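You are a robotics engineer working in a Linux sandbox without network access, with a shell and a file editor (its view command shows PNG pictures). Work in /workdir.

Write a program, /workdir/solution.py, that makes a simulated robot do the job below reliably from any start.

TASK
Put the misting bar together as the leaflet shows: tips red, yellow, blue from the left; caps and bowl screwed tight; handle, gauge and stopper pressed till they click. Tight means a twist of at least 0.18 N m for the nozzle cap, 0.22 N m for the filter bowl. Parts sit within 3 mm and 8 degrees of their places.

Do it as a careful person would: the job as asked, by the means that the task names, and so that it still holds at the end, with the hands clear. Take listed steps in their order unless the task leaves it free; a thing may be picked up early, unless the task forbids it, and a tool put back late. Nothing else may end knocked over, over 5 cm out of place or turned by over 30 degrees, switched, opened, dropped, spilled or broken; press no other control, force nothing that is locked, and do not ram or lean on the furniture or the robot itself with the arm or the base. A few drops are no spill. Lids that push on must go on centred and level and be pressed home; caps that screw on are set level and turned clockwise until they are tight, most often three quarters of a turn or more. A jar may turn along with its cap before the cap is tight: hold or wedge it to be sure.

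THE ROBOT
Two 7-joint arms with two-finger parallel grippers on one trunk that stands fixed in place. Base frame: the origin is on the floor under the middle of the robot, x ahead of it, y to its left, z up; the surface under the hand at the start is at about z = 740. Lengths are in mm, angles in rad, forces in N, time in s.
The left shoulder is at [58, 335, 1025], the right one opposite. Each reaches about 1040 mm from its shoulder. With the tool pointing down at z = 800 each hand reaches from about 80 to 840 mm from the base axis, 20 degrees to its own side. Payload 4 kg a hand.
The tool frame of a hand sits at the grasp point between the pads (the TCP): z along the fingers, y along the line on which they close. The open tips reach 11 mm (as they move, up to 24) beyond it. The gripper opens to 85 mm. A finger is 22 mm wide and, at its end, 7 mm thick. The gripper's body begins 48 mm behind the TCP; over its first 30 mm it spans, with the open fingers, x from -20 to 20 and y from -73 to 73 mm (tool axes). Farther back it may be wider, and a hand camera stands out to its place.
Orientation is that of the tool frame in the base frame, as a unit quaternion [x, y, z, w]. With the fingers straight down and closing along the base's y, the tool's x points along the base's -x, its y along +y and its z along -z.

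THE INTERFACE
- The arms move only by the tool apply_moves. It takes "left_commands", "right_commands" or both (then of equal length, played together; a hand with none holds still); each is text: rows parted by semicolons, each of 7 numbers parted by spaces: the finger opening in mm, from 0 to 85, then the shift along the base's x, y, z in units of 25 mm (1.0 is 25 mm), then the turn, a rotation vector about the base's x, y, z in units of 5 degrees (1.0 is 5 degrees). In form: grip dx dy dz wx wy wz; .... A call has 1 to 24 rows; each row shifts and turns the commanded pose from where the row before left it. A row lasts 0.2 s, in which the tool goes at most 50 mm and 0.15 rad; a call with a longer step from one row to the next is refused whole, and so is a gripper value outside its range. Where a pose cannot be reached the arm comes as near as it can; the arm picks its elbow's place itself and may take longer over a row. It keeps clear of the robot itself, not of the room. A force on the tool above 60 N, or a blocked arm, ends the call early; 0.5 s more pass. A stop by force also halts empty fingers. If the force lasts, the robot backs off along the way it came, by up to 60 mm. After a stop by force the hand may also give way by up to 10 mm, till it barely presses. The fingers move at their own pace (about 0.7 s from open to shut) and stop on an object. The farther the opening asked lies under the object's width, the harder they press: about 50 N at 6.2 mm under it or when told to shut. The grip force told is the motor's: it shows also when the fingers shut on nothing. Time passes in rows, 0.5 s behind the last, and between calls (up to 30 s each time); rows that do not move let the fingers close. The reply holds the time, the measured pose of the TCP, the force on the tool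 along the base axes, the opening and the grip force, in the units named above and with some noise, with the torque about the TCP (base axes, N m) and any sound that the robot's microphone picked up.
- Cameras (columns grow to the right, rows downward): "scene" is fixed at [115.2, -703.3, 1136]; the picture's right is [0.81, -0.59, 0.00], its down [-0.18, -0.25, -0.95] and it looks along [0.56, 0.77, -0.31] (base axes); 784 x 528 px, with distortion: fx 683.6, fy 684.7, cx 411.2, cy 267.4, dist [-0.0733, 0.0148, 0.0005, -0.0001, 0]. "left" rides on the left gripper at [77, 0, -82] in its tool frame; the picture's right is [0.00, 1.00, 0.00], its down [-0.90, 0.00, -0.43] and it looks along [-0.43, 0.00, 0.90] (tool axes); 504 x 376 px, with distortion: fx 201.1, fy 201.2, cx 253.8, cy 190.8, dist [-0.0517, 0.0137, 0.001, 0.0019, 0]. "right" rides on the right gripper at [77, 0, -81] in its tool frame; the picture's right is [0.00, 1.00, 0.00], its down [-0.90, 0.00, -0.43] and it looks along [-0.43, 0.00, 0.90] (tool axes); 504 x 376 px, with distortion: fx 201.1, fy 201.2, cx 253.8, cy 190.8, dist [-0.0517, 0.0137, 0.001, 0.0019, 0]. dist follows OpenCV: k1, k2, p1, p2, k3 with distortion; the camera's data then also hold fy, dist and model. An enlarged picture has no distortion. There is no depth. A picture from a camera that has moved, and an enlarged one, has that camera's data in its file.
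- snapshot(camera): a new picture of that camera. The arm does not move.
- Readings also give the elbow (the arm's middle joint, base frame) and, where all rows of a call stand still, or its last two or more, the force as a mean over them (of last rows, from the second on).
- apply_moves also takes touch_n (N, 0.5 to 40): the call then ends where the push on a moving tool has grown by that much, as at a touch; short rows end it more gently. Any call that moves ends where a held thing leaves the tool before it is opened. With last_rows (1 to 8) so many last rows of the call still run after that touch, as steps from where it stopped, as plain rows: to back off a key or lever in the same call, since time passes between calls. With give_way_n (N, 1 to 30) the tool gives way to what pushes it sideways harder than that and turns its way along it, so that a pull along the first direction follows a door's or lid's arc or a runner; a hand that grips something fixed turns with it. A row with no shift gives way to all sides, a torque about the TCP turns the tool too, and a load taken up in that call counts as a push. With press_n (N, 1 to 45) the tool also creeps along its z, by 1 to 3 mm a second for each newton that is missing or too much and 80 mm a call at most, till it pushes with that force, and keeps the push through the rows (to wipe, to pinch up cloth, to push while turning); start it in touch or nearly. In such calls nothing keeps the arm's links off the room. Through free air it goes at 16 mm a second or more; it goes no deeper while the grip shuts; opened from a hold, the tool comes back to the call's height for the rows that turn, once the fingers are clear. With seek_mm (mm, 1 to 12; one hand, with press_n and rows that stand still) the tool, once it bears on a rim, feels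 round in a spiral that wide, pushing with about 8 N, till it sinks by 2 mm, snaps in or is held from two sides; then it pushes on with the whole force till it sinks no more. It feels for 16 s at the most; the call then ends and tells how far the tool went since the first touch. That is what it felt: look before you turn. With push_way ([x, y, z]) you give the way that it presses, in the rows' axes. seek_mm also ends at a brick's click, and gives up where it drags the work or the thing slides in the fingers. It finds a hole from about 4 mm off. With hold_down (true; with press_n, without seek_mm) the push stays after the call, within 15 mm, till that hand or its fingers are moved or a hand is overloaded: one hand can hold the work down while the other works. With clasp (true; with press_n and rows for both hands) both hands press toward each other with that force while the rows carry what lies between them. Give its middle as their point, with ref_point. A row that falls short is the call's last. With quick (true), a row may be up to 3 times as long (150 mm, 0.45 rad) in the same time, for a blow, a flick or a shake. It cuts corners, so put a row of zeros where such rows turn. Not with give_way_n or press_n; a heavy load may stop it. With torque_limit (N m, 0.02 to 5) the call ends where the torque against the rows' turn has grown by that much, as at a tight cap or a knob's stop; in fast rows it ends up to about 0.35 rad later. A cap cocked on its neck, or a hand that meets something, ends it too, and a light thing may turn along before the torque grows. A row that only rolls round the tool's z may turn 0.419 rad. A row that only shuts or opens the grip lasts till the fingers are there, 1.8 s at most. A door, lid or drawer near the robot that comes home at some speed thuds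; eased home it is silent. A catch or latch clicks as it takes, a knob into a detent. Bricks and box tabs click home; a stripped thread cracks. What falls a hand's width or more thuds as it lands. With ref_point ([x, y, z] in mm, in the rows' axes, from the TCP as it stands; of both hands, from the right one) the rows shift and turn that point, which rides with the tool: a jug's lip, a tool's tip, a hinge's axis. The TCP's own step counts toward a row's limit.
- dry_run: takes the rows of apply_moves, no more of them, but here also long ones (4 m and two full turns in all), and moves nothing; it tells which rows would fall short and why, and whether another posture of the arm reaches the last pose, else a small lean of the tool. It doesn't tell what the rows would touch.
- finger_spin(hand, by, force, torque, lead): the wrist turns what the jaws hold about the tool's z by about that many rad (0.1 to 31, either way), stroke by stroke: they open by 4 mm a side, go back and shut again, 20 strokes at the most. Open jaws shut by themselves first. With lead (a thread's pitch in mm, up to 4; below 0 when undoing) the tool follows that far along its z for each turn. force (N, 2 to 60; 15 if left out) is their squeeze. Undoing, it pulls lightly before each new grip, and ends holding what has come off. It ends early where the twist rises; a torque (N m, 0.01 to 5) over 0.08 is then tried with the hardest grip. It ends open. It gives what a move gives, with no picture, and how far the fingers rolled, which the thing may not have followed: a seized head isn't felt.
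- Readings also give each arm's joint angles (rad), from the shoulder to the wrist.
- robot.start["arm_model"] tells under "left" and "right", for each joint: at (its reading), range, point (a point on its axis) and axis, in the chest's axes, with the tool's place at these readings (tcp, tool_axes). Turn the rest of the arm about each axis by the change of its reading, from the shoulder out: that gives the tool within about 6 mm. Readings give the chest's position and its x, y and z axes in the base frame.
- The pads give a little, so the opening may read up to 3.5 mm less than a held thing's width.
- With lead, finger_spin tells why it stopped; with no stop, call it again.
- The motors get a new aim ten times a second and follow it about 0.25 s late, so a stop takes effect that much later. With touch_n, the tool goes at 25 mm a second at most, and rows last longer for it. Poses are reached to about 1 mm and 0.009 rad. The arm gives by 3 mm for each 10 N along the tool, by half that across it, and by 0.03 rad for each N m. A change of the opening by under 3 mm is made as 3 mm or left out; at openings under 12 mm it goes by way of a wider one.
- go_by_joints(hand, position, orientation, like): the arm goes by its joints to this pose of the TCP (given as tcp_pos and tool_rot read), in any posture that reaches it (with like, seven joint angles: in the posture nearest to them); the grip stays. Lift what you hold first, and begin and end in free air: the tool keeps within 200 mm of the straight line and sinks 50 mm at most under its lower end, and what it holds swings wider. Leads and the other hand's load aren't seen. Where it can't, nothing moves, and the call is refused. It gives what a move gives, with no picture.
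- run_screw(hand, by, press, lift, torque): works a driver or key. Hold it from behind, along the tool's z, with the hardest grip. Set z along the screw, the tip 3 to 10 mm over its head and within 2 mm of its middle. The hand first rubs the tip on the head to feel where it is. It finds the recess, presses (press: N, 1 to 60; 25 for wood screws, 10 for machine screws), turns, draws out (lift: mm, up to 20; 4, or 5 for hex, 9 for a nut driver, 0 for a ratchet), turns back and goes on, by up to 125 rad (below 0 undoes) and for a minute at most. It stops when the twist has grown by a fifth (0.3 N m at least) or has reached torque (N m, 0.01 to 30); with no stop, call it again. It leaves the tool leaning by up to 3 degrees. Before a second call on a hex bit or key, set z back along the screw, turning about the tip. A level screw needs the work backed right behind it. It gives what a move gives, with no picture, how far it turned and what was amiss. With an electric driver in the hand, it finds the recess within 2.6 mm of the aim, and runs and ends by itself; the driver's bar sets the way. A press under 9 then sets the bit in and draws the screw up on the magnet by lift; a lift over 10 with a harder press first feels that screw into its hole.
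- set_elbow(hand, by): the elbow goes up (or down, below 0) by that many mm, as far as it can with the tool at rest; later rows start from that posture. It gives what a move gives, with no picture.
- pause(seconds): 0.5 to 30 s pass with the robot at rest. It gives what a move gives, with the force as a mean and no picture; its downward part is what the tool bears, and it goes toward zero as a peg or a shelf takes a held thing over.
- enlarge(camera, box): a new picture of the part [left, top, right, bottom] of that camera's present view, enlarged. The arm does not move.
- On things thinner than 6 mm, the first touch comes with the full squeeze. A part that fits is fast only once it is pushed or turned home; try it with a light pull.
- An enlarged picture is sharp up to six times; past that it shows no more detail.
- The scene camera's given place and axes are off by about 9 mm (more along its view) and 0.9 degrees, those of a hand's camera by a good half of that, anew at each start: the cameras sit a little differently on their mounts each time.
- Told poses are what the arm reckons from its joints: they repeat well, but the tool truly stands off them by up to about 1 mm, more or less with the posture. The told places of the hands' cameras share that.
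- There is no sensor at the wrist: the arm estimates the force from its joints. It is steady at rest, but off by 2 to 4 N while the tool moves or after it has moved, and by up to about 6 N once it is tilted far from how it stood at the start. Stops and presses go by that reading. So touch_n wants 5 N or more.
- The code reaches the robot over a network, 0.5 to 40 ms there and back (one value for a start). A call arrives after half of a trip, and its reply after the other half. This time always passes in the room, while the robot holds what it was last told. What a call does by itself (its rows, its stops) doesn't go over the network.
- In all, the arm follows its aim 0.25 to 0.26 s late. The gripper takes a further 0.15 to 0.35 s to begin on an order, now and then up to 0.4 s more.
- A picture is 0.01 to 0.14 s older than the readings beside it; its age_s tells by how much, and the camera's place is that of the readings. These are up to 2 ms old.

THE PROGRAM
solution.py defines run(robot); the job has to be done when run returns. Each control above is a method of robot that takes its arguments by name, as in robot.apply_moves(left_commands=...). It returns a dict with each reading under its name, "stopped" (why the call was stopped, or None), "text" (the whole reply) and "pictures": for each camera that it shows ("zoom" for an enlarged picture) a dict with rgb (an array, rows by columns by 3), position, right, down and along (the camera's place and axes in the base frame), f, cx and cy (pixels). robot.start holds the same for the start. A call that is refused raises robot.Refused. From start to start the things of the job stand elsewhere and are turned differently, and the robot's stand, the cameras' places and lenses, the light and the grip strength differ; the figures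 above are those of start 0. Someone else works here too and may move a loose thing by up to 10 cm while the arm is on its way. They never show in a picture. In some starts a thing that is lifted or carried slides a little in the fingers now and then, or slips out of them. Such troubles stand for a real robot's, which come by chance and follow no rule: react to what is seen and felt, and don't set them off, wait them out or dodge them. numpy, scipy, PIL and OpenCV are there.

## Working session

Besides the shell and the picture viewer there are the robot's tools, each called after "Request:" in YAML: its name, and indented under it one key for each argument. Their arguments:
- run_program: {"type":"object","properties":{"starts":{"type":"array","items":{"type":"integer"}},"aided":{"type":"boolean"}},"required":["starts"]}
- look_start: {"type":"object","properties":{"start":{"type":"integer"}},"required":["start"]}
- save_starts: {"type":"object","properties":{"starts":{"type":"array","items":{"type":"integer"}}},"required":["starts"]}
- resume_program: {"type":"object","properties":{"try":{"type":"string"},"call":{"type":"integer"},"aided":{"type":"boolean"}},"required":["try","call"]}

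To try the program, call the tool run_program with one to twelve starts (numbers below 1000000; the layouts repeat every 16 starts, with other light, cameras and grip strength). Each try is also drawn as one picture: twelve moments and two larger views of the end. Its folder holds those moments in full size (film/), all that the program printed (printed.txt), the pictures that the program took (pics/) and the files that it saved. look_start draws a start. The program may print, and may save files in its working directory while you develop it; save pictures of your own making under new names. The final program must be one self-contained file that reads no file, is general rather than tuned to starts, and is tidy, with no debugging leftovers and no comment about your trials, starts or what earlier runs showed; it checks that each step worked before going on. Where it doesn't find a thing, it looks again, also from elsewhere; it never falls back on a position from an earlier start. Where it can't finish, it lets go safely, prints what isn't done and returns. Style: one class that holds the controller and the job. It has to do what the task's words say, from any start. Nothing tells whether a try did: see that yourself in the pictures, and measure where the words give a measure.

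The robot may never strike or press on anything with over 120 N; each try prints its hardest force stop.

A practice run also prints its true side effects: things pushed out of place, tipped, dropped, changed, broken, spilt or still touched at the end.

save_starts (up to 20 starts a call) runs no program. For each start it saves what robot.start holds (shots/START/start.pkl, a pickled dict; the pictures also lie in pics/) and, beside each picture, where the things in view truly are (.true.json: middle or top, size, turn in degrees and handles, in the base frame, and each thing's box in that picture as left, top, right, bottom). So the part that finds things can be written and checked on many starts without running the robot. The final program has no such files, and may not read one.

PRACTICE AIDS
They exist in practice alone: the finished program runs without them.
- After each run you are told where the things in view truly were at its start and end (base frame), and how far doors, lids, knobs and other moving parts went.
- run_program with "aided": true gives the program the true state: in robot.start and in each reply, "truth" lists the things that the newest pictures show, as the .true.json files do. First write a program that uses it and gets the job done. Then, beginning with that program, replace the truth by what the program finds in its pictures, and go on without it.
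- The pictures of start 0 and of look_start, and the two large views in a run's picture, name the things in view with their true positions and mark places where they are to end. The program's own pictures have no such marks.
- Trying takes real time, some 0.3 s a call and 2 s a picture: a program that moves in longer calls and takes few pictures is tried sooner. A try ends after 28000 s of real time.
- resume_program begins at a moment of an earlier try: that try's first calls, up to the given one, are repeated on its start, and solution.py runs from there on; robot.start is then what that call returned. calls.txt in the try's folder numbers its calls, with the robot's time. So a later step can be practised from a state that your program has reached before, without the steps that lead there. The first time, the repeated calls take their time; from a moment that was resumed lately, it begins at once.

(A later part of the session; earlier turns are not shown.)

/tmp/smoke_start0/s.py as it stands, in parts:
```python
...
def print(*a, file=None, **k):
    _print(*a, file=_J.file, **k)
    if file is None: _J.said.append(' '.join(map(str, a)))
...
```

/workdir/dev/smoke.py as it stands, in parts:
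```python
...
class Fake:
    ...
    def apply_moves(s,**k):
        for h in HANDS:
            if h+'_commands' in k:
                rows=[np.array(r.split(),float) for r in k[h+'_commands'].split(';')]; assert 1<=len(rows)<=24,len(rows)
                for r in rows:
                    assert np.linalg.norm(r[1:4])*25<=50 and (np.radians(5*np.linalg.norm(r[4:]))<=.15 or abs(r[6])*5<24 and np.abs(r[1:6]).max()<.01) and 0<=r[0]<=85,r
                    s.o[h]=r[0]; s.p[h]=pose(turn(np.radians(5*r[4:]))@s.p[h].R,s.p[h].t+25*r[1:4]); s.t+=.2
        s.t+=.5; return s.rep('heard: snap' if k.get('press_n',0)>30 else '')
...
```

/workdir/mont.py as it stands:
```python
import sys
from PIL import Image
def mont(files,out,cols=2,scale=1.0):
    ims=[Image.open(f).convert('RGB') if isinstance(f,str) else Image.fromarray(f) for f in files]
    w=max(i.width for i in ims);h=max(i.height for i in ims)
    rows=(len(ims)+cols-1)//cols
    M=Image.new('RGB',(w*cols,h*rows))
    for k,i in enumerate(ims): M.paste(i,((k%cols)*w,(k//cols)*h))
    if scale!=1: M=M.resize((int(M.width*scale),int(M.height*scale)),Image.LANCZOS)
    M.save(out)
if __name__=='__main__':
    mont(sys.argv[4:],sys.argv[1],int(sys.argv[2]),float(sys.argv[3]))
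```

```bash
cd /workdir; ls runs/014_start1602/pics | head -70 | tr '\n' ' '; cat dev/off.py | head -80; cut -c1-260 runs/014_start1603/log.txt | sed -n 25,110p
```

```text
000_left.json 000_left.png 000_right.json 000_right.png 000_scene.json 000_scene.png 010_right.json 010_right.png 011_zoom.json 011_zoom.png 012_zoom.json 012_zoom.png 013_zoom.json 013_zoom.png 014_zoom.json 014_zoom.png 015_zoom.json 015_zoom.png 016_zoom.json 016_zoom.png 019_right.json 019_right.png 020_zoom.json 020_zoom.png 021_zoom.json 021_zoom.png 022_zoom.json 022_zoom.png 023_zoom.json 023_zoom.png 024_zoom.json 024_zoom.png 025_zoom.json 025_zoom.png 028_right.json 028_right.png 029_zoom.json 029_zoom.png 030_zoom.json 030_zoom.png 031_zoom.json 031_zoom.png 032_zoom.json 032_zoom.png 033_zoom.json 033_zoom.png 034_zoom.json 034_zoom.png 040_left.json 040_left.png 041_zoom.json 041_zoom.png 042_zoom.json 042_zoom.png 043_zoom.json 043_zoom.png 044_zoom.json 044_zoom.png 045_zoom.json 045_zoom.png 046_zoom.json 046_zoom.png 049_left.json 049_left.png 050_zoom.json 050_zoom.png 051_zoom.json 051_zoom.png 052_zoom.json 052_zoom.png import sys,pickle,glob,time
sys.path.insert(0,'/workdir')
from mont import mont
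import numpy as np, cv2
np.set_printoptions(precision=2,suppress=True,linewidth=170)
exec(''.join(open(f).read() for f in sorted(glob.glob('/workdir/src/*.py'))))
def oldviews(run,ids=None,M=None):
    ps=[pickle.load(open(f,'rb')) for f in sorted(glob.glob(f'/workdir/runs/{run}/p*.pkl'))]
    G={h:white_balance([p for p in ps if p['cam']==h and p['f']<300][1]['rgb']) for h in HANDS}; vs=[]; T={}
    for i,p in enumerate(ps):
        for t in p.get('truth') or []: T[t['name'],tuple(t['centre'])]=t
        if p['cam']=='scene' or ids is not None and i not in ids: continue
        v=read_picture(p,G[p['cam']]); v.hand=p['cam']; v.rgb=p['rgb']; v.tool=Record(R=p['R'],t=p['tcp']); v.blockers=np.concatenate([finger_boxes(85),BODY_BOXES[:1]])+[-2,2]; v.n=i
        if M: remount(v,M[v.hand])
        vs.append(v)
    return vs,list(T.values())
def picture(v): 
    s=v.soft.astype(np.float32)/4000; return (s*s-10).clip(0,255).astype(np.uint8)
def draw(v,things,scale=1,heights=None,col=(0,255,0),gain=1,label=False):
    im=cv2.resize(cv2.convertScaleAbs(picture(v),alpha=gain),None,fx=scale,fy=scale,interpolation=cv2.INTER_CUBIC)
    for t in things:
        X=placed(t,outline(t.shape,(v.eye-t.t)@t.R,400)[:,:3]); X=X[visible(v,X,heights)]
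        for u in (project(v,X)+.5)*scale-.5: cv2.circle(im,(int(u[0]*16),int(u[1]*16)),9,col,-1,cv2.LINE_AA,4)
        if label and len(X): u=project(v,X).max(0)*scale; cv2.putText(im,'%s %.2f'%(t.name[:6],t.score),(int(u[0])-20,int(u[1])+10),0,.4,(255,0,255))
    return im
def crop(v,things,c,mm=70,px=280,**kw):
    s=px/mm/pixels_per_mm(v,c); im=draw(v,things,s,**kw); u=(project(v,c)*s).astype(int); return np.pad(im,((px,px),(px,px),(0,0)))[u[1]+px//2:u[1]+px*3//2,u[0]+px//2:u[0]+px*3//2]
SURVEYS=['008_start%d'%s for s in range(113,117)]+['009_start%d'%s for s in range(117,123)]
M0={'right':np.r_[5.47,.57,-4.5,np.radians([.43,.24,-1.06])],'left':np.r_[.45,1.43,0,np.radians([.21,.46,-.5])]}
TN={'strainer':'nozzle strainer','cap':'nozzle cap','ring':'sealing ring','cartridge':'filter cartridge','bowl':'filter bowl','handle':'valve handle','stopper':'drain stopper','gauge':'pressure gauge'}
def tname(n): return TN.get(n,n.replace(' tip',' spray tip'))
def compare(parts,T):
    out=[]
    for p in parts:
        c=[t for t in T if t['name']==tname(p.name)]
        if not c: out.append('%s?%.2f'%(p.name,p.score)); continue
        t=min(c,key=lambda t:np.linalg.norm(t['centre']-middle(p))); e=middle(p)-t['centre']; da=angle(p.R[:,2],UP)-t['tilt']
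        bad=np.linalg.norm(e)>7 or abs(da)>10
        out.append(('!!%s %.2f e%s tilt %.0f/%.0f'%(p.name,p.score,e.round(),angle(p.R[:,2],UP),t['tilt'])) if bad else '%s %.2f'%(p.name[:4],p.score))
    for n,k in KINDS.items():
        m=k.count-sum(p.name==n for p in parts)
        if m: out.append('!!MISSING %s'%n)
    return ', '.join(out)
def world(run):
    bar,M=pickle.load(open('v/cal.pkl','rb'))[run]; vs,T=oldviews(run,None,M)
    th=[make(n,SURROUNDINGS[n][0],R,t) for n,R,t in pickle.load(open('v/sur.pkl','rb'))[run]]
    return bar,vs,T,th,height_map(bar,th)
87 47s r way right 2.09 failed 0 ([522.2 160.5 763.2] sl15@58 yaw-123) ([623.  127.9 818.3] sl15@88 yaw-92)
90 78s r confirm <handle [523.9 163.2 749.4] t0 h-123 s0.87 |err[-0.1 -0.8  0.4] t0 y58> <handle [523.8 163.3 749.3] t0 h-122 s0.91 |err[-0.2 -0.7  0.3] t0 y58>
91 81s r sink -0.49 [-1.6  0.6  1.4]
92 82s r gripped True 51.20 52.0 43.9 [ 0.8 -0.5 -0.1]
96 86s r load <handle [622.5 130.5 857.6] t0 h-92 s0.00 |err[-0.5 -0.5 -0.4] t1 y88> [<handle [622.7 130.8 856.3] t1 h-92 s0.91 |err[-0.3 -0.2 -1.7] t1 y88> <handle [622.7 130.8 856.4] t1 h-92 s0.91 |err[-0.3 -0.2 -1.6] t1 y88>] shift [0.  0.2 1.3] turn [ 0.3 
97 86s r base valve [ 0.1 -0.4  0. ] 0.94 0.34
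99 90s r sink 2.76 [-1.1 -0.3  3.4]
99 90s r put handle 0 gap -1.24
100 91s r pressed in grip 0 [623.4 127.2 818.1] [-8.8 -6.5 25.3]
handle for valve: the arm fell short
104 96s r SURVEY
160 116s l surroundings [<white tray [ 732.5 -200.   751.6] t0 h-3 s0.90>
      <blue tray [756.2 211.7 758. ] t0 h-2 s0.90>
      <leaflet [971.8 -52.3 872. ] t28 h1 s0.94>]
160 116s l parts [<gauge [767.1  46.7 761.3] t0 h178 s0.88 |err[-0.9 -0.3  0.3] t0 y86>
      <yellow tip [718.4 -50.6 752. ] t0 h1 s0.84 |err[-0.6  0.4 -0. ] t0 y-169>
      <strainer [ 570.6 -328.5  754.1] t1 h-0 s0.81 |err[-0.4  0.5  0.1] t0 y-48>
      <strainer [ 488.1 -143.7  754.3] t1 h-1 s0.80 |err[-0.9 -0.7  0.3] t0 y-41>
      <cap [480.6  52.7 752.7] t0 h0 s0.80 |err[-0.4 -0.3  0.7] t0 y-99>
      <green tip [ 707.8 -170.2  769.9] t0 h-0 s0.77 |err[-1.2 -0.2 -0.1] t0 y-93>
      <bowl [487.1 331.3 764.5] t91 h161 s0.76 |err[-0.9 -0.7  0.5] t91 y71>
      <strainer [750.6  -9.1 754.1] t0 h-1 s0.75 |err[-0.4  0.9  0.1] t0 y-52>
      <cartridge [562.7 253.7 768.9] t0 h0 s0.75 |err[-0.3 -0.3 -0.1] t0 y30>
      <cap [ 535.6 -246.4  752.8] t0 h0 s0.73 |err[-0.4 -0.4  0.8] t0 y-161>
      <blue tip [ 806.7 -314.3  752. ] t0 h-0 s0.73 |err[-1.3  0.7  0. ] t0 y54>
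      <ring [757.5 280.1 776.1] t1 h-0 s0.68 |err[-0.5  0.1  0.1] t0 y-92>
      <red tip [ 595.5 -268.1  748.2] t102 h-69 s0.83 |err[-0.5 -0.1  0.2] t102 y-163>
      <cap [ 845.9 -149.9  752.5] t0 h1 s0.62 |err[-0.1  0.1  0.5] t0 y-127>
      <stopper [701.1  69.6 747.3] t90 h-154 s0.58 |err[ 0.1 -0.4  0.3] t90 y29>]
handle for valve: it isn't to be seen
161 140s l SURVEY
217 157s r surroundings [<white tray [ 733.1 -200.   751.6] t0 h-3 s0.86>
      <blue tray [755.6 211.5 758. ] t0 h-2 s0.92>
      <leaflet [971.1 -53.7 872.2] t28 h1 s0.92>]
217 157s r parts [<gauge [767.3  46.3 761.3] t0 h177 s0.90 |err[-0.7 -0.7  0.3] t0 y86>
      <strainer [ 570.8 -328.7  754.3] t1 h-0 s0.83 |err[-0.2  0.3  0.3] t0 y-48>
      <yellow tip [718.7 -51.2 752.1] t0 h1 s0.82 |err[-0.3 -0.2  0.1] t0 y-169>
      <strainer [ 488.4 -143.7  754.4] t0 h-0 s0.81 |err[-0.6 -0.7  0.4] t0 y-41>
      <stopper [700.6  70.1 747.6] t90 h33 s0.81 |err[-0.4  0.1  0.6] t90 y29>
      <cartridge [562.2 253.5 769.1] t0 h0 s0.79 |err[-0.8 -0.5  0.1] t0 y30>
      <strainer [750.4  -9.7 754.1] t1 h-1 s0.79 |err[-0.6  0.3  0.1] t0 y-52>
      <green tip [ 707.8 -170.4  769.8] t0 h0 s0.76 |err[-1.2 -0.4 -0.2] t0 y-93>
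      <cap [ 535.7 -246.5  752.7] t0 h-0 s0.74 |err[-0.3 -0.5  0.7] t0 y-161>
      <bowl [487.2 330.8 764.5] t91 h159 s0.74 |err[-0.8 -1.2  0.5] t91 y71>
      <cap [ 846.1 -150.5  752.6] t0 h2 s0.73 |err[ 0.1 -0.5  0.6] t0 y-127>
      <cap [480.7  52.6 752.7] t0 h-0 s0.72 |err[-0.3 -0.4  0.7] t0 y-99>
      <ring [756.3 279.5 777.8] t1 h1 s0.70 |err[-1.7 -0.5  1.8] t0 y-92>
      <blue tip [ 807.1 -314.5  751.9] t0 h0 s0.70 |err[-0.9  0.5 -0.1] t0 y54>
      <red tip [ 595.7 -268.5  748.5] t102 h-69 s0.84 |err[-0.3 -0.5  0.5] t102 y-163>
      <handle [624.1 113.4 761.5] t180 h-90 s0.58 |err[  0.1 -17.6 -43.5] t0 y88>]
218 157s r way right 3.03 failed 0 ([689.3  63.9 768.5] sl15@29 yaw-151) ([460.9 -59.1 768.3] sl15@45 yaw-135)
222 192s r confirm <stopper [700.6  70.1 747.6] t90 h33 s0.81 |err[-0.4  0.1  0.6] t90 y29> <stopper [700.4  70.4 747.7] t90 h32 s0.91 |err[-0.6  0.4  0.7] t90 y29>
223 194s r sink 0.87 [ 1.6 -0.3  0.7]
224 196s r gripped True 14.80 14.7 43.5 [-0.4 -0.4  1.1]
228 200s r load <stopper [469.5 -49.9 792. ] t90 h64 s0.00 |err[-0.5  0.1 -0. ] t90 y172> [<stopper [469.7 -49.6 792.6] t91 h51 s0.89 |err[-0.3  0.4  0.6] t90 y172> <stopper [469.7 -49.6 792.6] t91 h51 s0.89 |err[-0.3  0.4  0.6] t90 y172>] shift [ 0.5 -0.1 -0.
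230 203s r sink 4.71 [ 0.7 -0.4  1.9]
230 203s r put stopper 0 gap 0.71
handle for valve: no hand gets hold of it
handle for valve: no hand gets hold of it
handle for valve: no hand gets hold of it
handle for valve: no hand gets hold of it
handle for valve: no hand gets hold of it
handle for valve: it couldn't be put in its place
248 236s r === STEP gauge gauge real 771 cpu 93
249 236s l way left 2.44 failed 0 ([763.6  45.6 788.2] sl15@12 yaw-168) ([624.8  65.  836.9] sl15@-167 yaw13)
252 242s l confirm <gauge [767.3  46.3 761.3] t0 h177 s0.90 |err[-0.7 -0.7  0.3] t0 y86> <gauge [767.6  46.2 761.3] t0 h175 s0.91 |err[-0.4 -0.8  0.3] t0 y86>
253 245s l sink -0.15 [ 1.2  1.1 -0.8]
254 247s l gripped True 41.20 40.8 43.9 [0.6 0.3 0.3]
259 254s l load <gauge [621.2  63.5 870.7] t0 h-1 s0.00 |err[1.2 0.5 0.7] t0 y-90> [<gauge [620.   63.1 870.8] t0 h-1 s0.90 |err[0.  0.1 0.8] t0 y-90> <gauge [620.1  63.1 870.7] t0 h-1 s0.90 |err[0.1 0.1 0.7] t0 y-90>] shift [ 1.2 -0.1  0.1] turn [-0.1  0.5 -0
260 254s l base gauge [0. 0. 0.] 0.00 0.00
262 258s l sink 4.61 [ 0.2 -1.5  1.2]
262 258s l put gauge 0 gap 0.61
263 260s l pressed in grip 0 [625.7  64.8 837.3] [-5.1  1.9 24.5]
gauge for gauge: the arm fell short
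267 265s l SURVEY
323 283s r surroundings [<white tray [ 732.8 -200.   751.6] t0 h-3 s0.91>
      <blue tray [755.6 211.4 758. ] t0 h-2 s0.88>
      <leaflet [972.2 -52.6 871.9] t28 h1 s0.91>]
323 283s r parts [<stopper [475.5 -55.6 747.5] t90 h93 s0.85 |err[-0.5 -0.6 -0.5] t90 y-45>
      <strainer [ 488.3 -143.8  754.3] t0 h-1 s0.84 |err[-0.7 -0.8  0.3] t0 y-41>
      <yellow tip [718.7 -51.2 752.2] t0 h1 s0.84 |err[-0.3 -0.2  0.2] t0 y-169>
      <strainer [ 570.8 -328.8  754.3] t1 h-0 s0.82 |err[-0.2  0.2  0.3] t0 y-48>
      <strainer [750.3  -9.8 754.1] t2 h-1 s0.80 |err[-0.7  0.2  0.1] t0 y-52>
      <cartridge [562.1 253.3 769. ] t0 h-1 s0.80 |err[-0.9 -0.7  0. ] t0 y30>
      <bowl [486.7 331.1 764.4] t92 h160 s0.78 |err[-1.3 -0.9  0.4] t91 y71>
      <cap [ 535.6 -246.5  752.7] t0 h0 s0.77 |err[-0.4 -0.5  0.7] t0 y-161>
```

```bash
cd /workdir; ls runs/014_start1603 | head -20; sed -n 95,106p runs/014_start1603/calls.txt | cut -c1-300; cut -c1-200 runs/014_start1603/log.txt | grep -v '^   ' | sed -n 40,140p | grep -v 'parts\|surround\|SURVEY'
```

```text
calls.txt
film
film.png
log.txt
metas.pkl
pics
printed.txt
solution.py
state0086.pkl.gz
state0248.pkl.gz
state0667.pkl.gz
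95 85.6 s apply_moves
96 85.7 s enlarge
97 85.8 s enlarge
98 87.1 s apply_moves
99 89.7 s apply_moves
100 91.2 s apply_moves
101 92.1 s apply_moves
102 93.7 s apply_moves
103 95.0 s apply_moves
104 96.5 s apply_moves
105 96.6 s dry_run
106 100.7 s apply_moves
252 242s l confirm <gauge [767.3  46.3 761.3] t0 h177 s0.90 |err[-0.7 -0.7  0.3] t0 y86> <gauge [767.6  46.2 761.3] t0 h175 s0.91 |err[-0.4 -0.8  0.3] t0 y86>
253 245s l sink -0.15 [ 1.2  1.1 -0.8]
254 247s l gripped True 41.20 40.8 43.9 [0.6 0.3 0.3]
259 254s l load <gauge [621.2  63.5 870.7] t0 h-1 s0.00 |err[1.2 0.5 0.7] t0 y-90> [<gauge [620.   63.1 870.8] t0 h-1 s0.90 |err[0.  0.1 0.8] t0 y-90> <gauge [620.1  63.1 870.7] t0 h-1 s0.90 |err[0.1 
260 254s l base gauge [0. 0. 0.] 0.00 0.00
262 258s l sink 4.61 [ 0.2 -1.5  1.2]
262 258s l put gauge 0 gap 0.61
263 260s l pressed in grip 0 [625.7  64.8 837.3] [-5.1  1.9 24.5]
gauge for gauge: the arm fell short
gauge for gauge: it isn't to be seen
gauge for gauge: it isn't to be seen
gauge for gauge: it isn't to be seen
gauge for gauge: it isn't to be seen
gauge for gauge: it isn't to be seen
gauge for gauge: it isn't to be seen
gauge for gauge: it isn't to be seen
gauge for gauge: it couldn't be put in its place
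667 555s r === STEP stopper drain real 1746 cpu 260
668 555s r way right 3.93 failed 0 ([459.9 -71.  767.6] sl15@45 yaw45) ([ 617.3 -239.4  827. ] sl75@103 yaw-77)
671 557s r confirm <stopper [475.5 -55.6 747.5] t90 h66 s0.84 |err[-0.5 -0.6 -0.5] t90 y-45> <stopper [475.4 -55.4 747.7] t89 h-137 s0.88 |err[-0.6 -0.4 -0.3] t90 y-45>
672 560s r sink 0.22 [ 1.4 -0.4  0.3]
673 562s r gripped True 14.80 14.7 43.5 [0.2 0.1 0.2]
678 569s r load <stopper [ 612.4 -219.7  865. ] t0 h103 s0.00 |err[ 0.4 -0.7  1. ] t1 y-134> [<stopper [ 612.3 -220.7  864.4] t5 h103 s0.30 |err[ 0.3 -1.7  0.4] t1 y-134> <stopper [ 612.3 -220.7  864.
679 569s r base drain [0. 0. 0.] 0.00 0.00
681 573s r sink 5.24 [ 0.6 -1.   3.2]
681 573s r put stopper 0 gap 1.24
684 576s r seated <stopper [ 612.7 -219.8  805. ] t0 h-2 s0.00 |err[-0.3  0.2  0. ] t0 y-135> <stopper [ 613.  -220.4  806.1] t0 h-2 s0.89 |err[-0.  -0.4  1.1] t0 y-135> True
685 576s r way right 0.00 failed 0 ([ 612.7 -219.8  845.2] sl0@0 yaw88) None
689 583s r base stopper [-0.1  0.3  0. ] 0.85 1.00
691 587s r sink 3.66 [-0.5  2.2  6.4]
692 589s r   ! apply_moves  ['heard: snap'] ([ 613.4 -220.2  843.4] sl0@-91 yaw89)
692 589s r pressed 32 1 [ 0.8 -0.7 -1.8] [-11.2  -2.3  32.8]
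stopper for drain: the arm fell short
Not done: strainer at nozzle 1, strainer at nozzle 2, strainer at nozzle 3, red tip at nozzle 1, yellow tip at nozzle 2, blue tip at nozzle 3, cap at nozzle 1, cap at nozzle 2, cap at nozzle 3, ring a
697 598s r END real 1854 cpu 261
```

```bash
cd /workdir; cut -c1-250 runs/014_start1600/log.txt | grep -v '^   ' | sed -n 7,100p; cut -c1-250 runs/014_start1601/log.txt | grep -v '^   ' | sed -n 7,100p
```

```text
86 45s r === STEP strainer nozzle 1 real 200 cpu 29
87 45s r way right 0.58 failed 0 ([ 382.  -137.9  784.1] sl0@108 yaw-75) ([588.3  66.2 831.9] sl0@0 yaw-103)
90 78s r confirm <strainer [ 381.9 -137.7  754.1] t0 h0 s0.81 |err[-1.1  0.3  0.1] t0 y-40> <strainer [ 382.9 -137.   754.4] t1 h-0 s0.83 |err[-0.1  1.   0.4] t0 y-40>
91 81s r sink 0.10 [ 0.3 -1.5  1.7]
92 82s r gripped True 17.00 17.3 22.3 [ 0.3  0.5 -0. ]
96 86s r load <strainer [588.4  66.4 864.8] t0 h-28 s0.00 |err[ 0.4  0.4 -0.2] t3 y-67> [<strainer [588.5  66.8 866.4] t3 h-28 s0.74 |err[0.5 0.8 1.4] t3 y-67> <strainer [588.6  66.9 866.6] t3 h-28 s0.75 |err[0.6 0.9 1.6] t3 y-67>] shift [ 0.4  0.  -
97 86s r base nozzle 1 [ 0.8 -0.8  0. ] 0.85 1.00
99 90s r sink 5.80 [-0.6 -0.4  1.7]
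99 90s r put strainer 0 gap 1.80
102 93s r seated <strainer [589.1  65.4 801.9] t0 h2 s0.00 |err[ 0.1  0.4 -0.1] t0 y-67> <strainer [588.9  65.3 802.3] t1 h2 s0.80 |err[-0.1  0.3  0.3] t0 y-67> True
102 93s r === STEP red tip nozzle 1 real 327 cpu 32
103 93s r way right 17.26 failed 0 ([ 640.3 -166.3  775.4] sl60@75 yaw-105) ([460.  -30.4 767.8] sl18@-90 yaw-90)
106 100s r confirm <red tip [ 644.2 -151.8  752.2] t180 h180 s0.77 |err[-0.8 -0.8  0.2] t180 y-160> <red tip [ 644.5 -151.6  752.2] t179 h180 s0.92 |err[-0.5 -0.6  0.2] t180 y-160>
107 103s r sink -0.07 [-0.4 -1.2  3.1]
108 104s r gripped True 17.70 17.6 18.0 [ 0.2 -0.4 -0.1]
112 108s r load <red tip [460.1 -50.4 793.6] t102 h-177 s0.00 |err[ 0.1 -0.4  0.6] t102 y-172> [<red tip [460.4 -49.7 793.9] t100 h-174 s0.70 |err[0.4 0.3 0.9] t102 y-172> <red tip [460.4 -50.8 792.9] t100 h-178 s0.63 |err[ 0.4 -0.8 -0.1] t102 y-172>
114 112s r sink 4.64 [ 0.2 -1.   2.2]
114 112s r put red tip 0 gap 0.64
117 114s r way right 7.07 failed 0 ([460.  -64.1 767.6] sl12@90 yaw90) ([573.5  50.3 831.9] sl90@47 yaw-133)
121 123s r confirm <red tip [460.  -50.  748.4] t102 h90 s0.00 |err[ 3.  -1.   0.4] t102 y-175> <red tip [456.4 -49.2 748.4] t102 h91 s0.84 |err[-0.6 -0.2  0.4] t102 y-175>
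122 126s r sink 0.18 [ 0.6 -1.4  2.6]
123 128s r gripped True 13.10 12.5 16.6 [-0.4 -0.2  0.4]
128 135s r load <red tip [587.5  66.2 872.7] t0 h47 s0.00 |err[-0.5  0.2 -0.3] t0 y-58> [<red tip [587.8  65.8 873.2] t0 h47 s0.26 |err[-0.2 -0.2  0.2] t0 y-58> <red tip [587.8  65.7 873.2] t1 h47 s0.26 |err[-0.2 -0.3  0.2] t0 y-58>] shift [ 0.5  0.5
129 135s r base strainer [0. 0. 0.] 0.00 0.00
131 139s r sink 3.63 [-0.9  0.6  5.3]
131 139s r put red tip 0 gap -0.37
134 142s r seated <red tip [588.3  66.2 822. ] t0 h2 s0.00 |err[-1.7  0.2  0. ] t0 y-58> <red tip [588.7  65.4 821.4] t6 h2 s0.65 |err[-1.3 -0.6 -0.6] t0 y-58> True
134 142s r === STEP cap nozzle 1 real 475 cpu 40
135 142s r way right 0.34 failed 0 ([484.3  51.5 770.7] sl0@110 yaw-75) ([588.3  66.2 834.8] sl0@0 yaw-88)
138 149s r confirm <cap [484.2  51.6 752.3] t0 h-0 s0.76 |err[-0.8 -0.4  0.3] t0 y-56> <cap [484.8  51.8 752.5] t1 h0 s0.70 |err[-0.2 -0.2  0.5] t0 y-56>
139 152s r sink 0.35 [ 0.1 -0.5  2.4]
140 153s r gripped True 32.50 33.6 26.0 [-0.  -0.1  0.5]
144 156s r load <cap [588.3  66.  892.2] t0 h-13 s0.00 |err[-0.7  1.   0.2] t1 y-69> [<cap [588.4  65.4 893.1] t1 h-13 s0.53 |err[-0.6  0.4  1.1] t1 y-69> <cap [588.4  65.5 893.2] t1 h-13 s0.53 |err[-0.6  0.5  1.2] t1 y-69>] shift [-0.6  0.1 -0.9] tu
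145 156s r base nozzle 1 [-0.1 -0.9 -0. ] 0.51 0.16
147 161s r sink 4.98 [0.8 0.2 3. ]
147 161s r put cap 0 gap 0.98
150 164s r seated <cap [588.2  65.2 816.4] t0 h2 s0.00 |err[-0.8 -0.8  0.4] t0 y-69> <cap [588.9  66.5 817.5] t2 h2 s0.61 |err[-0.1  0.5  1.5] t0 y-69> True
151 164s r way right -0.74 failed 0 ([588.3  66.2 834.3] sl0@0 yaw0) None
154 167s r base cap [-0.3 -0.4  0.1] 0.67 0.93
158 178s r   ! apply_moves stopped in row 15 (right hand): the torque grew by the amount asked; the commanded pose is [] ([590.8  65.5 832.3] sl1@25 yaw-174)
158 178s r stroke True 0.12 [590.8  65.5 832.3] [0.1 0.  0.2] 147.91
159 179s r twist 0.31 45.9
160 180s r twist 0.12 45.8
161 182s r twist 0.24 46.2
162 183s r twist 0.24 45.7
163 184s r twist 0.34 45.7
164 185s r twist 0.20 45.9
165 186s r twist 0.12 46.3
166 187s r twist 0.18 45.5
167 188s r twist 0.15 45.8
172 205s r stroke False 0.16 [588.9  64.7 829.9] [-0.1  0.   0.1] 54.81
177 222s r stroke False 0.18 [588.9  64.6 829.6] [-0.1  0.   0.3] 54.18
178 223s r twist 0.10 45.7
179 224s r twist 0.01 45.7
180 226s r twist 0.12 45.7
181 227s r twist 0.21 45.7
182 228s r twist 0.14 45.6
183 229s r twist 0.22 46.0
184 230s r twist 0.19 45.6
185 231s r twist 0.18 46.1
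186 232s r twist 0.09 46.1
191 248s r stroke False 0.27 [588.7  64.3 828.8] [ 0.1 -0.   0.3] 49.02
192 250s r twist 0.18 45.5
193 251s r twist 0.10 45.8
194 252s r twist 0.27 45.7
195 253s r twist 0.40 45.6
196 254s r twist 0.48 45.7
199 257s r screwed <cap [588.3  66.2 810.4] t0 h2 s0.00 |err[-0.7  0.2  0.4] t0 y-66> <cap [588.4  65.9 810.8] t1 h2 s0.69 |err[-0.6 -0.1  0.8] t0 y-66>
Not done: strainer at nozzle 2, strainer at nozzle 3, yellow tip at nozzle 2, blue tip at nozzle 3, cap at nozzle 2, cap at nozzle 3, ring at filter, cartridge at filter, bowl at filter, handle at valve, gauge at gauge, stopper at drain
202 264s r END real 878 cpu 44
86 45s r === STEP strainer nozzle 1 real 213 cpu 29
87 45s r way right 1.37 failed 0 ([731.  -87.6 786.4] sl15@60 yaw-120) ([669.5 -54.1 834.4] sl15@73 yaw-107)
90 77s r confirm <strainer [730.7 -88.1 753.9] t0 h-0 s0.78 |err[-0.3 -0.1 -0.1] t0 y29> <strainer [731.  -87.9 754.3] t1 h-0 s0.84 |err[0.  0.1 0.3] t0 y29>
91 80s r sink -0.53 [-0.2  0.1  2. ]
92 81s r gripped True 17.00 17.6 19.8 [ 0.1  0.6 -0.6]
96 84s r load <strainer [669.7 -54.3 864.5] t0 h13 s0.00 |err[0.7 0.7 0.5] t1 y42> [<strainer [670.2 -54.3 866. ] t1 h13 s0.76 |err[1.2 0.7 2. ] t1 y42> <strainer [670.2 -54.3 866.1] t1 h13 s0.76 |err[1.2 0.7 2.1] t1 y42>] shift [ 0.5  0.5 -1.4] turn
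97 84s r base nozzle 1 [ 0.3 -0.7  0. ] 0.86 0.22
99 88s r sink 6.08 [-1.4 -1.   2. ]
99 88s r put strainer 0 gap 2.08
102 91s r seated <strainer [669.7 -55.2 801.9] t0 h13 s0.00 |err[ 0.7 -0.2 -0.1] t0 y41> <strainer [669.5 -55.1 803.2] t2 h13 s0.79 |err[ 0.5 -0.1  1.2] t0 y41> True
102 91s r === STEP red tip nozzle 1 real 329 cpu 31
103 91s r way right 9.32 failed 0 ([ 645.4 -292.2  767.6] sl11@19 yaw19) ([650.2 -64.7 831.9] sl90@28 yaw-152)
106 99s r confirm <red tip [ 658.6 -287.6  748.3] t101 h19 s0.77 |err[-0.4  0.4  0.3] t102 y106> <red tip [ 658.9 -287.3  748.3] t102 h19 s0.86 |err[-0.1  0.7  0.3] t102 y106>
107 102s r sink -0.37 [-0.2  0.6  1. ]
108 103s r gripped True 13.10 12.4 16.3 [ 0.1 -0.  -0.3]
113 111s r load <red tip [670.  -54.9 872.9] t0 h28 s0.00 |err[ 0.   0.1 -1.1] t0 y-47> [<red tip [669.8 -55.7 872.8] t1 h28 s0.53 |err[-0.2 -0.7 -1.2] t0 y-47> <red tip [669.8 -55.7 872.8] t1 h28 s0.53 |err[-0.2 -0.7 -1.2] t0 y-47>] shift [-0.1  0.6
114 111s r base strainer [0. 0. 0.] 0.00 0.00
116 115s r sink 3.49 [ 1.1 -5.1  5.5]
116 115s r put red tip 0 gap -0.51
119 118s r seated <red tip [669.4 -54.5 822. ] t0 h13 s0.00 |err[-0.6 -0.5  0. ] t0 y-46> <red tip [669.1 -54.3 820. ] t16 h13 s0.78 |err[-0.9 -0.3 -2. ] t0 y-46> False
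120 118s r way right 0.09 failed 0 ([669.4 -96.1 931.1] sl18@90 yaw-90) None
126 129s r way right 1.28 failed 0 ([669.4 -85.  934.7] sl18@90 yaw90) None
130 135s r perched <red tip [669.6 -54.2 823.2] t0 h13 s0.87 |err[-0.4 -0.2  1.2] t0 y-46> True
130 135s r === STEP cap nozzle 1 real 465 cpu 36
131 135s r way right 0.44 failed 0 ([ 619.1 -338.3  770.2] sl14@0 yaw180) ([664.8 -55.6 834.2] sl15@13 yaw-167)
134 141s r confirm <cap [ 623.7 -338.3  752.4] t1 h-0 s0.79 |err[12.7 57.7 -0.6] t0 y8> <cap [ 625.3 -336.4  752.4] t1 h-0 s0.16 |err[14.3 59.6 -0.6] t0 y8>
cap for nozzle 1: it isn't where it was
136 143s r dry right 0.09 ([ 623.7 -377.1  954. ] sl18@90 yaw-90) None right hand would fall short: row 1, 2 (row 1: joint 7 at its end (1 is at the shoulder); short by 3.0 mm and 0.07 rad; another posture of the arm reaches the last pose)
137 143s r way right 0.09 failed 1 ([ 623.7 -299.5  954. ] sl18@-90 yaw90) None
146 146s r dry right 1.31 ([ 623.7 -252.7  938.8] sl18@-90 yaw-90) None right hand would fall short: row 4 (row 4: joint 6, 7 at its end (1 is at the shoulder); short by 12.0 mm and 0.75 rad; another posture of the arm reaches the last pose)
147 146s r dry right 1.32 ([ 580.9 -264.2  938.8] sl18@-60 yaw-60) None right hand would fall short: row 3, 4 (row 3: joint 6, 7 at its end (1 is at the shoulder); short by 3.0 mm and 0.192 rad; another posture of the arm reaches the last pose)
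148 146s r dry right 1.35 ([ 593.1 -260.7  939.8] sl18@-60 yaw-90) None right hand would fall short: row 4 (row 4: joint 6, 7 at its end (1 is at the shoulder); short by 9.0 mm and 0.576 rad; another posture of the arm reaches the last pose)
149 146s r dry right 1.35 ([ 611.4 -255.8  939.8] sl18@-90 yaw-60) None right hand would fall short: row 3, 4 (row 3: joint 6, 7 at its end (1 is at the shoulder); short by 4.0 mm and 0.349 rad; another posture of the arm reaches the last pose)
150 146s r dry right 1.36 ([ 636.  -255.8  939.8] sl18@-90 yaw-120) None right hand would fall short: row 3 (row 3: joint 6, 7 at its end (1 is at the shoulder); short by 6.0 mm and 0.279 rad; another posture of the arm reaches the last pose)
151 146s r dry right 1.37 ([ 549.5 -295.5  938.8] sl18@-30 yaw-30) None right hand would fall short: row 4, 5 (row 4: joint 7 at its end (1 is at the shoulder); short by 14.0 mm and 0.75 rad; another posture of the arm reaches the last pose)
152 146s r dry right 1.38 ([ 558.4 -286.4  939.8] sl18@-30 yaw-60) None right hand would fall short: row 3, 4 (row 3: joint 6, 7 at its end (1 is at the shoulder); short by 2.0 mm and 0.122 rad; another posture of the arm reaches the last pose)
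153 146s r dry right 1.39 ([ 571.8 -273.   939.8] sl18@-60 yaw-30) None right hand would fall short: row 4, 5 (row 4: joint 6, 7 at its end (1 is at the shoulder); short by 12.0 mm and 0.82 rad; another posture of the arm reaches the last pose)
154 146s r dry right 1.46 ([ 541.2 -326.   939.8] sl18@-0 yaw-30) None right hand would fall short: row 4, 5 (row 4: joint 6, 7 at its end (1 is at the shoulder); short by 16.0 mm and 0.768 rad; another posture of the arm reaches the last pose)
155 146s r dry right 1.46 ([ 546.1 -307.7  939.8] sl18@-30 yaw-0) None right hand would fall short: row 3, 4, 5 (row 3: joint 7 at its end (1 is at the shoulder); short by 4.0 mm and 0.262 rad; another posture of the arm reaches the last pose)
156 146s r way right 1.52 failed 10 ([ 578.  -216.6  910.6] sl36@-60 yaw-120) None
164 151s r found nearby [<cap [ 605.2 -420.5  752.3] t0 h0 s0.75 |err[-0.8 -0.5  0.3] t0 y8>]
165 151s r way right 0.44 failed 0 ([ 600.7 -419.4  770.1] sl15@-14 yaw165) ([664.6 -54.4 834.2] sl15@-2 yaw178)
168 156s r confirm <cap [ 605.2 -420.5  752.3] t0 h0 s0.75 |err[-0.8 -0.5  0.3] t0 y8> <cap [ 605.4 -420.3  752.7] t0 h0 s0.69 |err[-0.6 -0.3  0.7] t0 y8>
169 160s r sink -0.34 [ 0.6 -1.3  1.6]
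170 161s r gripped True 32.50 33.2 19.5 [-0.4 -0.1 -0.1]
174 165s r load <cap [668.3 -53.8 891.4] t0 h13 s0.00 |err[0.3 0.2 0.4] t0 y21> [<cap [667.3 -54.4 891.6] t1 h13 s0.75 |err[-0.7 -0.4  0.6] t0 y21> <cap [667.3 -54.4 891.7] t1 h13 s0.75 |err[-0.7 -0.4  0.7] t0 y21>] shift [-0.9  0.6 -0.5] turn [0.4 0
175 165s r base nozzle 1 [ 0.9 -0.8 -0. ] 0.72 0.10
177 171s r sink 4.55 [-3.4 -1.6  0.9]
177 171s r put cap 0 gap 0.55
180 173s r seated <cap [670.2 -55.3 816.4] t0 h13 s0.00 |err[ 1.2 -0.3  0.4] t0 y25> <cap [669.5 -55.6 817.6] t4 h13 s0.59 |err[ 0.5 -0.6  1.6] t0 y25> True
181 173s r dry right -0.63 ([669.4 -54.5 834.3] sl0@0 yaw-15) None right hand would fall short: row 2, 3, 4, 5 (row 2: joint 7 at its end (1 is at the shoulder); short by 0.0 mm and 0.471 rad; another posture of the arm reaches the last pose)
182 173s r dry right -0.55 ([669.4 -54.5 834.3] sl0@0 yaw-45) None right hand would fall short: row 2, 3, 4 (row 2: joint 7 at its end (1 is at the shoulder); short by 1.0 mm and 0.611 rad; another posture of the arm reaches the last pose)
183 173s r dry right -0.48 ([669.4 -54.5 834.3] sl0@0 yaw-75) None right hand would fall short: row 2, 3, 4 (row 2: joint 7 at its end (1 is at the shoulder); short by 0.0 mm and 0.279 rad; another posture of the arm reaches the last pose)
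184 173s r dry right -0.40 ([669.4 -54.5 834.3] sl0@0 yaw-105) None right hand would fall short: row 2, 3 (row 2: joint 7 at its end (1 is at the shoulder); short by 1.0 mm and 0.436 rad; another posture of the arm reaches the last pose)
185 173s r way right -0.33 failed 4 ([669.4 -54.5 834.3] sl0@0 yaw-135) None
188 176s r base cap [-0.3 -0.9  0.1] 0.62 0.93
192 188s r stroke False 0.18 [668.8 -54.9 832.7] [-0.1  0.   0.1] 53.20
197 206s r stroke False 0.03 [669.  -55.2 831.9] [-0.1  0.   0.2] 56.13
202 226s r stroke False -0.04 [669.  -54.4 830.6] [0.1 0.  0. ] 55.38
207 245s r   ! apply_moves stopped in row 21 (right hand): the torque grew by the amount asked; the commanded pose is [] ([669.1 -55.1 829. ] sl0@171 yaw-72)
207 245s r stroke True -0.10 [669.1 -55.1 829. ] [ 0.1 -0.   0.1] 62.72
208 246s r twist 0.17 39.4
209 247s r twist 0.27 39.4
210 248s r twist 0.26 39.1
211 249s r twist 0.41 39.9
214 252s r screwed <cap [669.4 -54.5 810.4] t0 h13 s0.00 |err[0.4 0.5 0.4] t0 y22> <cap [669.3 -54.3 812.5] t1 h13 s0.63 |err[0.3 0.7 2.5] t0 y22>
Not done: strainer at nozzle 2, strainer at nozzle 3, yellow tip at nozzle 2, blue tip at nozzle 3, cap at nozzle 2, cap at nozzle 3, ring at filter, cartridge at filter, bowl at filter, handle at valve, gauge at gauge, stopper at drain
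217 255s r END real 868 cpu 42
```

```bash
cd /workdir; grep -l finger_spin runs/*/solution.py | head; for f in $(grep -l finger_spin runs/*/solution.py | head -4); do d=$(dirname $f); echo $d; grep -n -i 'spin' $d/printed.txt $d/log.txt 2>/dev/null | cut -c1-400 | head -8; done; python3 mont.py a.png 2 1 runs/014_start1602/pics/091_zoom.png runs/014_start1604/pics/09[0-2]_zoom.png
```

```text
runs/006_start0/solution.py
runs/006_start0
runs/006_start0/printed.txt:73:    spin t 69.3 pos [593.0, -84.9, 836.9] F [0.6, 0.9, 0.5] T [-0.14, 0.17, 0.03] open 48.1 0.0 | stop: None | ['fingers rolled: 3.002', 'strokes: 2'] real 30.5
runs/006_start0/printed.txt:76:    spin t 87.5 pos [594.5, -84.5, 836.8] F [-0.2, 1.4, 0.4] T [-0.25, -0.13, 0.05] open 48.1 0.0 | stop: None | ['fingers rolled: 3.002', 'strokes: 3'] real 50.1Traceback (most recent call last):
  File "/workdir/mont.py", line 12, in <module>
    mont(sys.argv[4:],sys.argv[1],int(sys.argv[2]),float(sys.argv[3]))
    ~~~~^^^^^^^^^^^^^^^^^^^^^^^^^^^^^^^^^^^^^^^^^^^^^^^^^^^^^^^^^^^^^^
  File "/workdir/mont.py", line 4, in mont
    ims=[Image.open(f).convert('RGB') if isinstance(f,str) else Image.fromarray(f) for f in files]
         ~~~~~~~~~~^^^
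    fp = builtins.open(filename, "rb")
FileNotFoundError: [Errno 2] No such file or directory: 'runs/014_start1602/pics/091_zoom.png'
```

View /workdir/v/a.png

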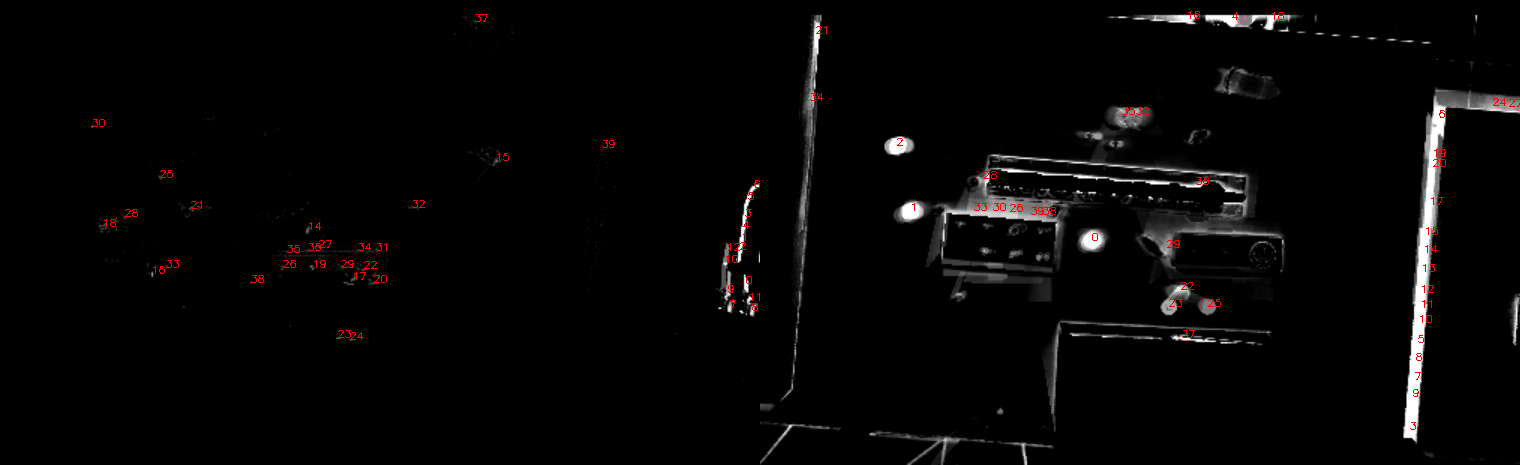

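```bash
cd /workdir; ls runs/014_start1602/pics | grep png | sed -n 55,70p | tr '\n' ' '; sed -n 84,95p runs/014_start1602/calls.txt; sed -n 66,82p runs/006_start0/printed.txt | cut -c1-250; grep -n -B3 -A10 finger_spin runs/006_start0/solution.py | head -60
```

```text
090_zoom.png 093_zoom.png 094_zoom.png 099_zoom.png 105_zoom.png 106_zoom.png 107_zoom.png 108_zoom.png 109_zoom.png 110_zoom.png 115_zoom.png 116_zoom.png 117_zoom.png 118_zoom.png 119_zoom.png 120_zoom.png 84 48.5 s dry_run
85 51.6 s apply_moves
86 51.6 s enlarge
87 51.6 s enlarge
88 78.0 s dry_run
89 78.1 s dry_run
90 81.2 s apply_moves
91 81.2 s enlarge
92 82.8 s apply_moves
93 82.9 s dry_run
94 82.9 s dry_run
95 84.0 s apply_moves
pic 20 right cap hover (376, 504, 3) f 888.9 real 0.7
    truth {'name': 'nozzle cap', 'centre': [594.0, -85.0, 845.0], 'yaw': 179.0, 'tilt': 0, 'foot_top_z': [832.0, 857.0]}
expected tcp z 835.4380191006028
    down t 58.8 pos [593.4, -84.1, 837.4] F [-0.5, 1.5, 0.9] T [-0.25, -0.19, 0.14] open 32.0 18.8 | stop: stopped in row 9 (right hand): the force on the tool changed by as much as was asked; the commanded pose now lies on the row's line, as far alo
    rest t 59.7 pos [593.4, -84.1, 837.4] F [-0.3, 4.6, -0.1] T [-0.36, -0.19, 0.11] open 32.0 18.3 | stop: None | ["right joints allow a turn about the tool's z of: [6.283, -1.047]"] real 3.3
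pic 21 right cap in (376, 504, 3) f 787.3 real 0.7
    truth {'name': 'nozzle cap', 'centre': [594.0, -84.0, 816.0], 'yaw': -179.0, 'tilt': 0, 'foot_top_z': [804.0, 829.0]}
    spin t 69.3 pos [593.0, -84.9, 836.9] F [0.6, 0.9, 0.5] T [-0.14, 0.17, 0.03] open 48.1 0.0 | stop: None | ['fingers rolled: 3.002', 'strokes: 2'] real 30.5
pic 22 right done (376, 504, 3) f 744.6 real 1.2
    truth {'name': 'nozzle cap', 'centre': [594.0, -84.0, 815.0], 'yaw': 8.0, 'tilt': 0, 'foot_top_z': [803.0, 828.0]}
    spin t 87.5 pos [594.5, -84.5, 836.8] F [-0.2, 1.4, 0.4] T [-0.25, -0.13, 0.05] open 48.1 0.0 | stop: None | ['fingers rolled: 3.002', 'strokes: 3'] real 50.1
pic 23 right done (376, 504, 3) f 750.3 real 1.3
    truth {'name': 'nozzle cap', 'centre': [594.0, -84.0, 814.0], 'yaw': -163.0, 'tilt': 0, 'foot_top_z': [802.0, 827.0]}
98-    cmd(d,h,[(35,0,0,0),(35,0,0,20),(35,0,0,20)],'release'); zoomat(d,h,N3+[0,0,15],60,'done'); truth(d,'blue',N3)
99-    cycle('cap',(434,-225),765,16,33,25,803,3)
100-    for i in range(2):
101:        d.call('finger_spin',hand=h,by=3.0,force=20,torque=0.25,lead=2); show(d,h,'spin'); zoomat(d,h,N3+[0,0,15],60,'done'); truth(d,'cap',N3)
```

```bash
cd /workdir; python3 mont.py a.png 2 1 runs/014_start1602/pics/090_zoom.png runs/014_start1604/pics/090_zoom.png; 
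cat > solution.py <<'EOF'
def run(robot):
    def show(tag, r):
        print(tag, r['right_tcp_pos'], r['right_tool_rot'], r['right_contact_force'], r['right_ft_torque'], r['right_opening'], r['stopped'])
    show('start', robot.start); print(robot.start['text'][-500:])
    r = robot.apply_moves(right_commands='0 0 0 0.04 0 0 0;0 0 0 0 0 0 0'); show('up1', r)
    r = robot.apply_moves(right_commands='0 0 0 0 0 0 0;0 0 0 0 0 0 0'); show('still', r)
EOF
```

```text
Traceback (most recent call last):
  File "/workdir/mont.py", line 12, in <module>
    mont(sys.argv[4:],sys.argv[1],int(sys.argv[2]),float(sys.argv[3]))
    ~~~~^^^^^^^^^^^^^^^^^^^^^^^^^^^^^^^^^^^^^^^^^^^^^^^^^^^^^^^^^^^^^^
  File "/workdir/mont.py", line 4, in mont
    ims=[Image.open(f).convert('RGB') if isinstance(f,str) else Image.fromarray(f) for f in files]
         ~~~~~~~~~~^^^
FileNotFoundError: [Errno 2] No such file or directory: 'runs/014_start1604/pics/090_zoom.png'
```

View /workdir/v/a.png

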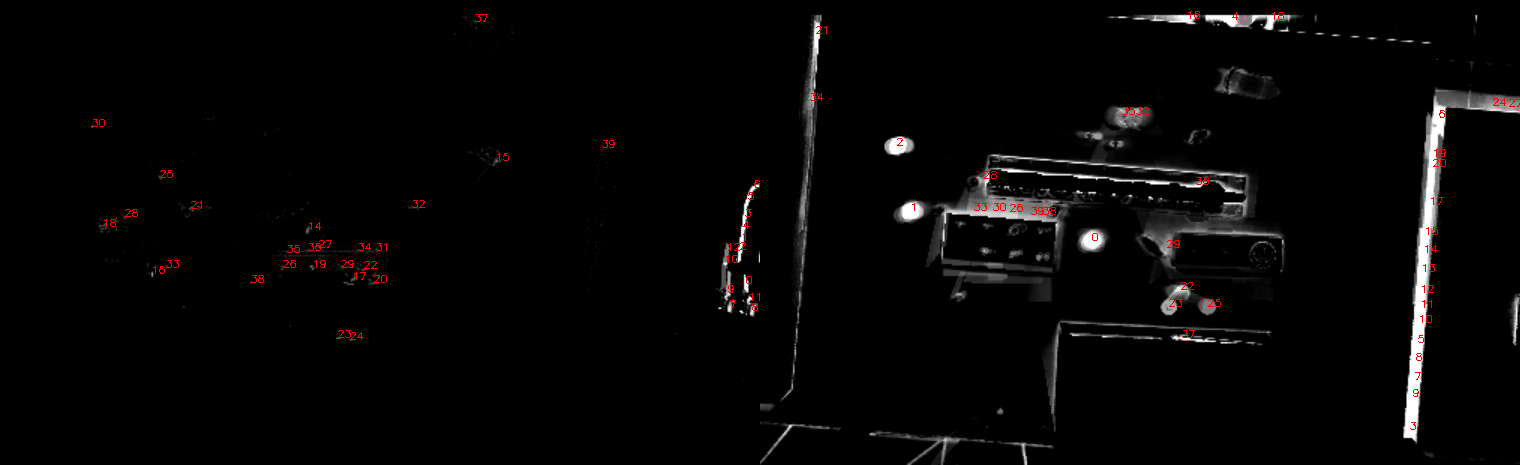

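Request:
resume_program:
  try: "014_start1603"
  call: 100
  aided: true

```text
start 1603: the program ran to its end; ended at 93 s after 2 calls; force stops 0; side effects: mist handle is still touched; picture: runs/015_start1603/film.png
truly, at the start (base frame, mm): nozzle strainer middle [489.0, -143.0, 754.0], turned -41.0 degrees; nozzle strainer middle [751.0, -10.0, 754.0], turned -52.0 degrees; nozzle strainer middle [571.0, -329.0, 754.0], turned -48.0 degrees; red spray tip middle [596.0, -268.0, 748.0], turned -163.0 degrees; yellow spray tip middle [719.0, -51.0, 752.0], turned -169.0 degrees; blue spray tip middle [808.0, -315.0, 752.0], turned 54.0 degrees; sealing ring middle [758.0, 280.0, 776.0], turned -92.0 degrees; filter cartridge middle [563.0, 254.0, 769.0], turned 30.0 degrees; nozzle cap middle [846.0, -150.0, 752.0], turned -127.0 degrees; nozzle cap middle [536.0, -246.0, 752.0], turned -161.0 degrees; nozzle cap middle [481.0, 53.0, 752.0], turned -99.0 degrees; filter bowl middle [488.0, 332.0, 764.0], turned 71.0 degrees; valve handle middle [524.0, 164.0, 749.0], turned 58.0 degrees; pressure gauge middle [768.0, 47.0, 761.0], turned 86.0 degrees; drain stopper middle [701.0, 70.0, 747.0], turned 29.0 degrees; gauge holder middle [756.0, 212.0, 758.0], turned -92.0 degrees
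truly, at the end (base frame, mm): nozzle strainer middle [489.0, -143.0, 754.0], turned -41.0 degrees; nozzle strainer middle [751.0, -10.0, 754.0], turned -52.0 degrees; nozzle strainer middle [571.0, -329.0, 754.0], turned -48.0 degrees; red spray tip middle [596.0, -268.0, 748.0], turned -163.0 degrees; yellow spray tip middle [719.0, -51.0, 752.0], turned -169.0 degrees; blue spray tip middle [808.0, -315.0, 752.0], turned 54.0 degrees; sealing ring middle [758.0, 280.0, 776.0], turned -92.0 degrees; filter cartridge middle [563.0, 254.0, 769.0], turned 30.0 degrees; nozzle cap middle [846.0, -150.0, 752.0], turned -127.0 degrees; nozzle cap middle [536.0, -246.0, 752.0], turned -161.0 degrees; nozzle cap middle [481.0, 53.0, 752.0], turned -99.0 degrees; filter bowl middle [488.0, 332.0, 764.0], turned 71.0 degrees; valve handle middle [624.0, 131.0, 805.0], turned 88.0 degrees; pressure gauge middle [768.0, 47.0, 761.0], turned 86.0 degrees; drain stopper middle [701.0, 70.0, 747.0], turned 29.0 degrees; gauge holder middle [756.0, 212.0, 758.0], turned -92.0 degrees
start [623.5, 127.5, 818.1] [0.711, 0.691, 0.098, -0.088] [-8.8, -6.5, 25.3] [-0.27, 0.0, 0.04] 52.0 None
 818.1]
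right_tool_rot: [0.711, 0.691, 0.098, -0.088]
right_contact_force: [-8.8, -6.5, 25.3]
right_mean force: [-6.96, -5.13, 19.54]
right_ft_torque: [-0.27, 0.0, 0.04]
right_opening: 52.0
right_grip_force: 43.4
right_joint angles: [0.438, 1.152, -0.496, 0.773, 0.276, 1.103, 0.822]
right_elbow: [409.0, -173.0, 1198.8]
right joints allow a turn about the tool's z of: [4.189, -2.443]
chest position: [-0.5, -0.2, 1024.8]
chest axes: [[1.0, 0.0, 0.0007], [0.0, 1.0, 0.0003], [-0.0007, -0.0003, 1.0]]
up1 [623.5, 127.6, 818.1] [0.711, 0.691, 0.095, -0.087] [-9.1, -6.5, 23.2] [-0.12, -0.13, 0.01] 52.0 None
still [623.5, 127.6, 818.1] [0.711, 0.691, 0.096, -0.087] [-9.1, -6.5, 23.0] [-0.12, -0.13, 0.01] 52.0 None
```

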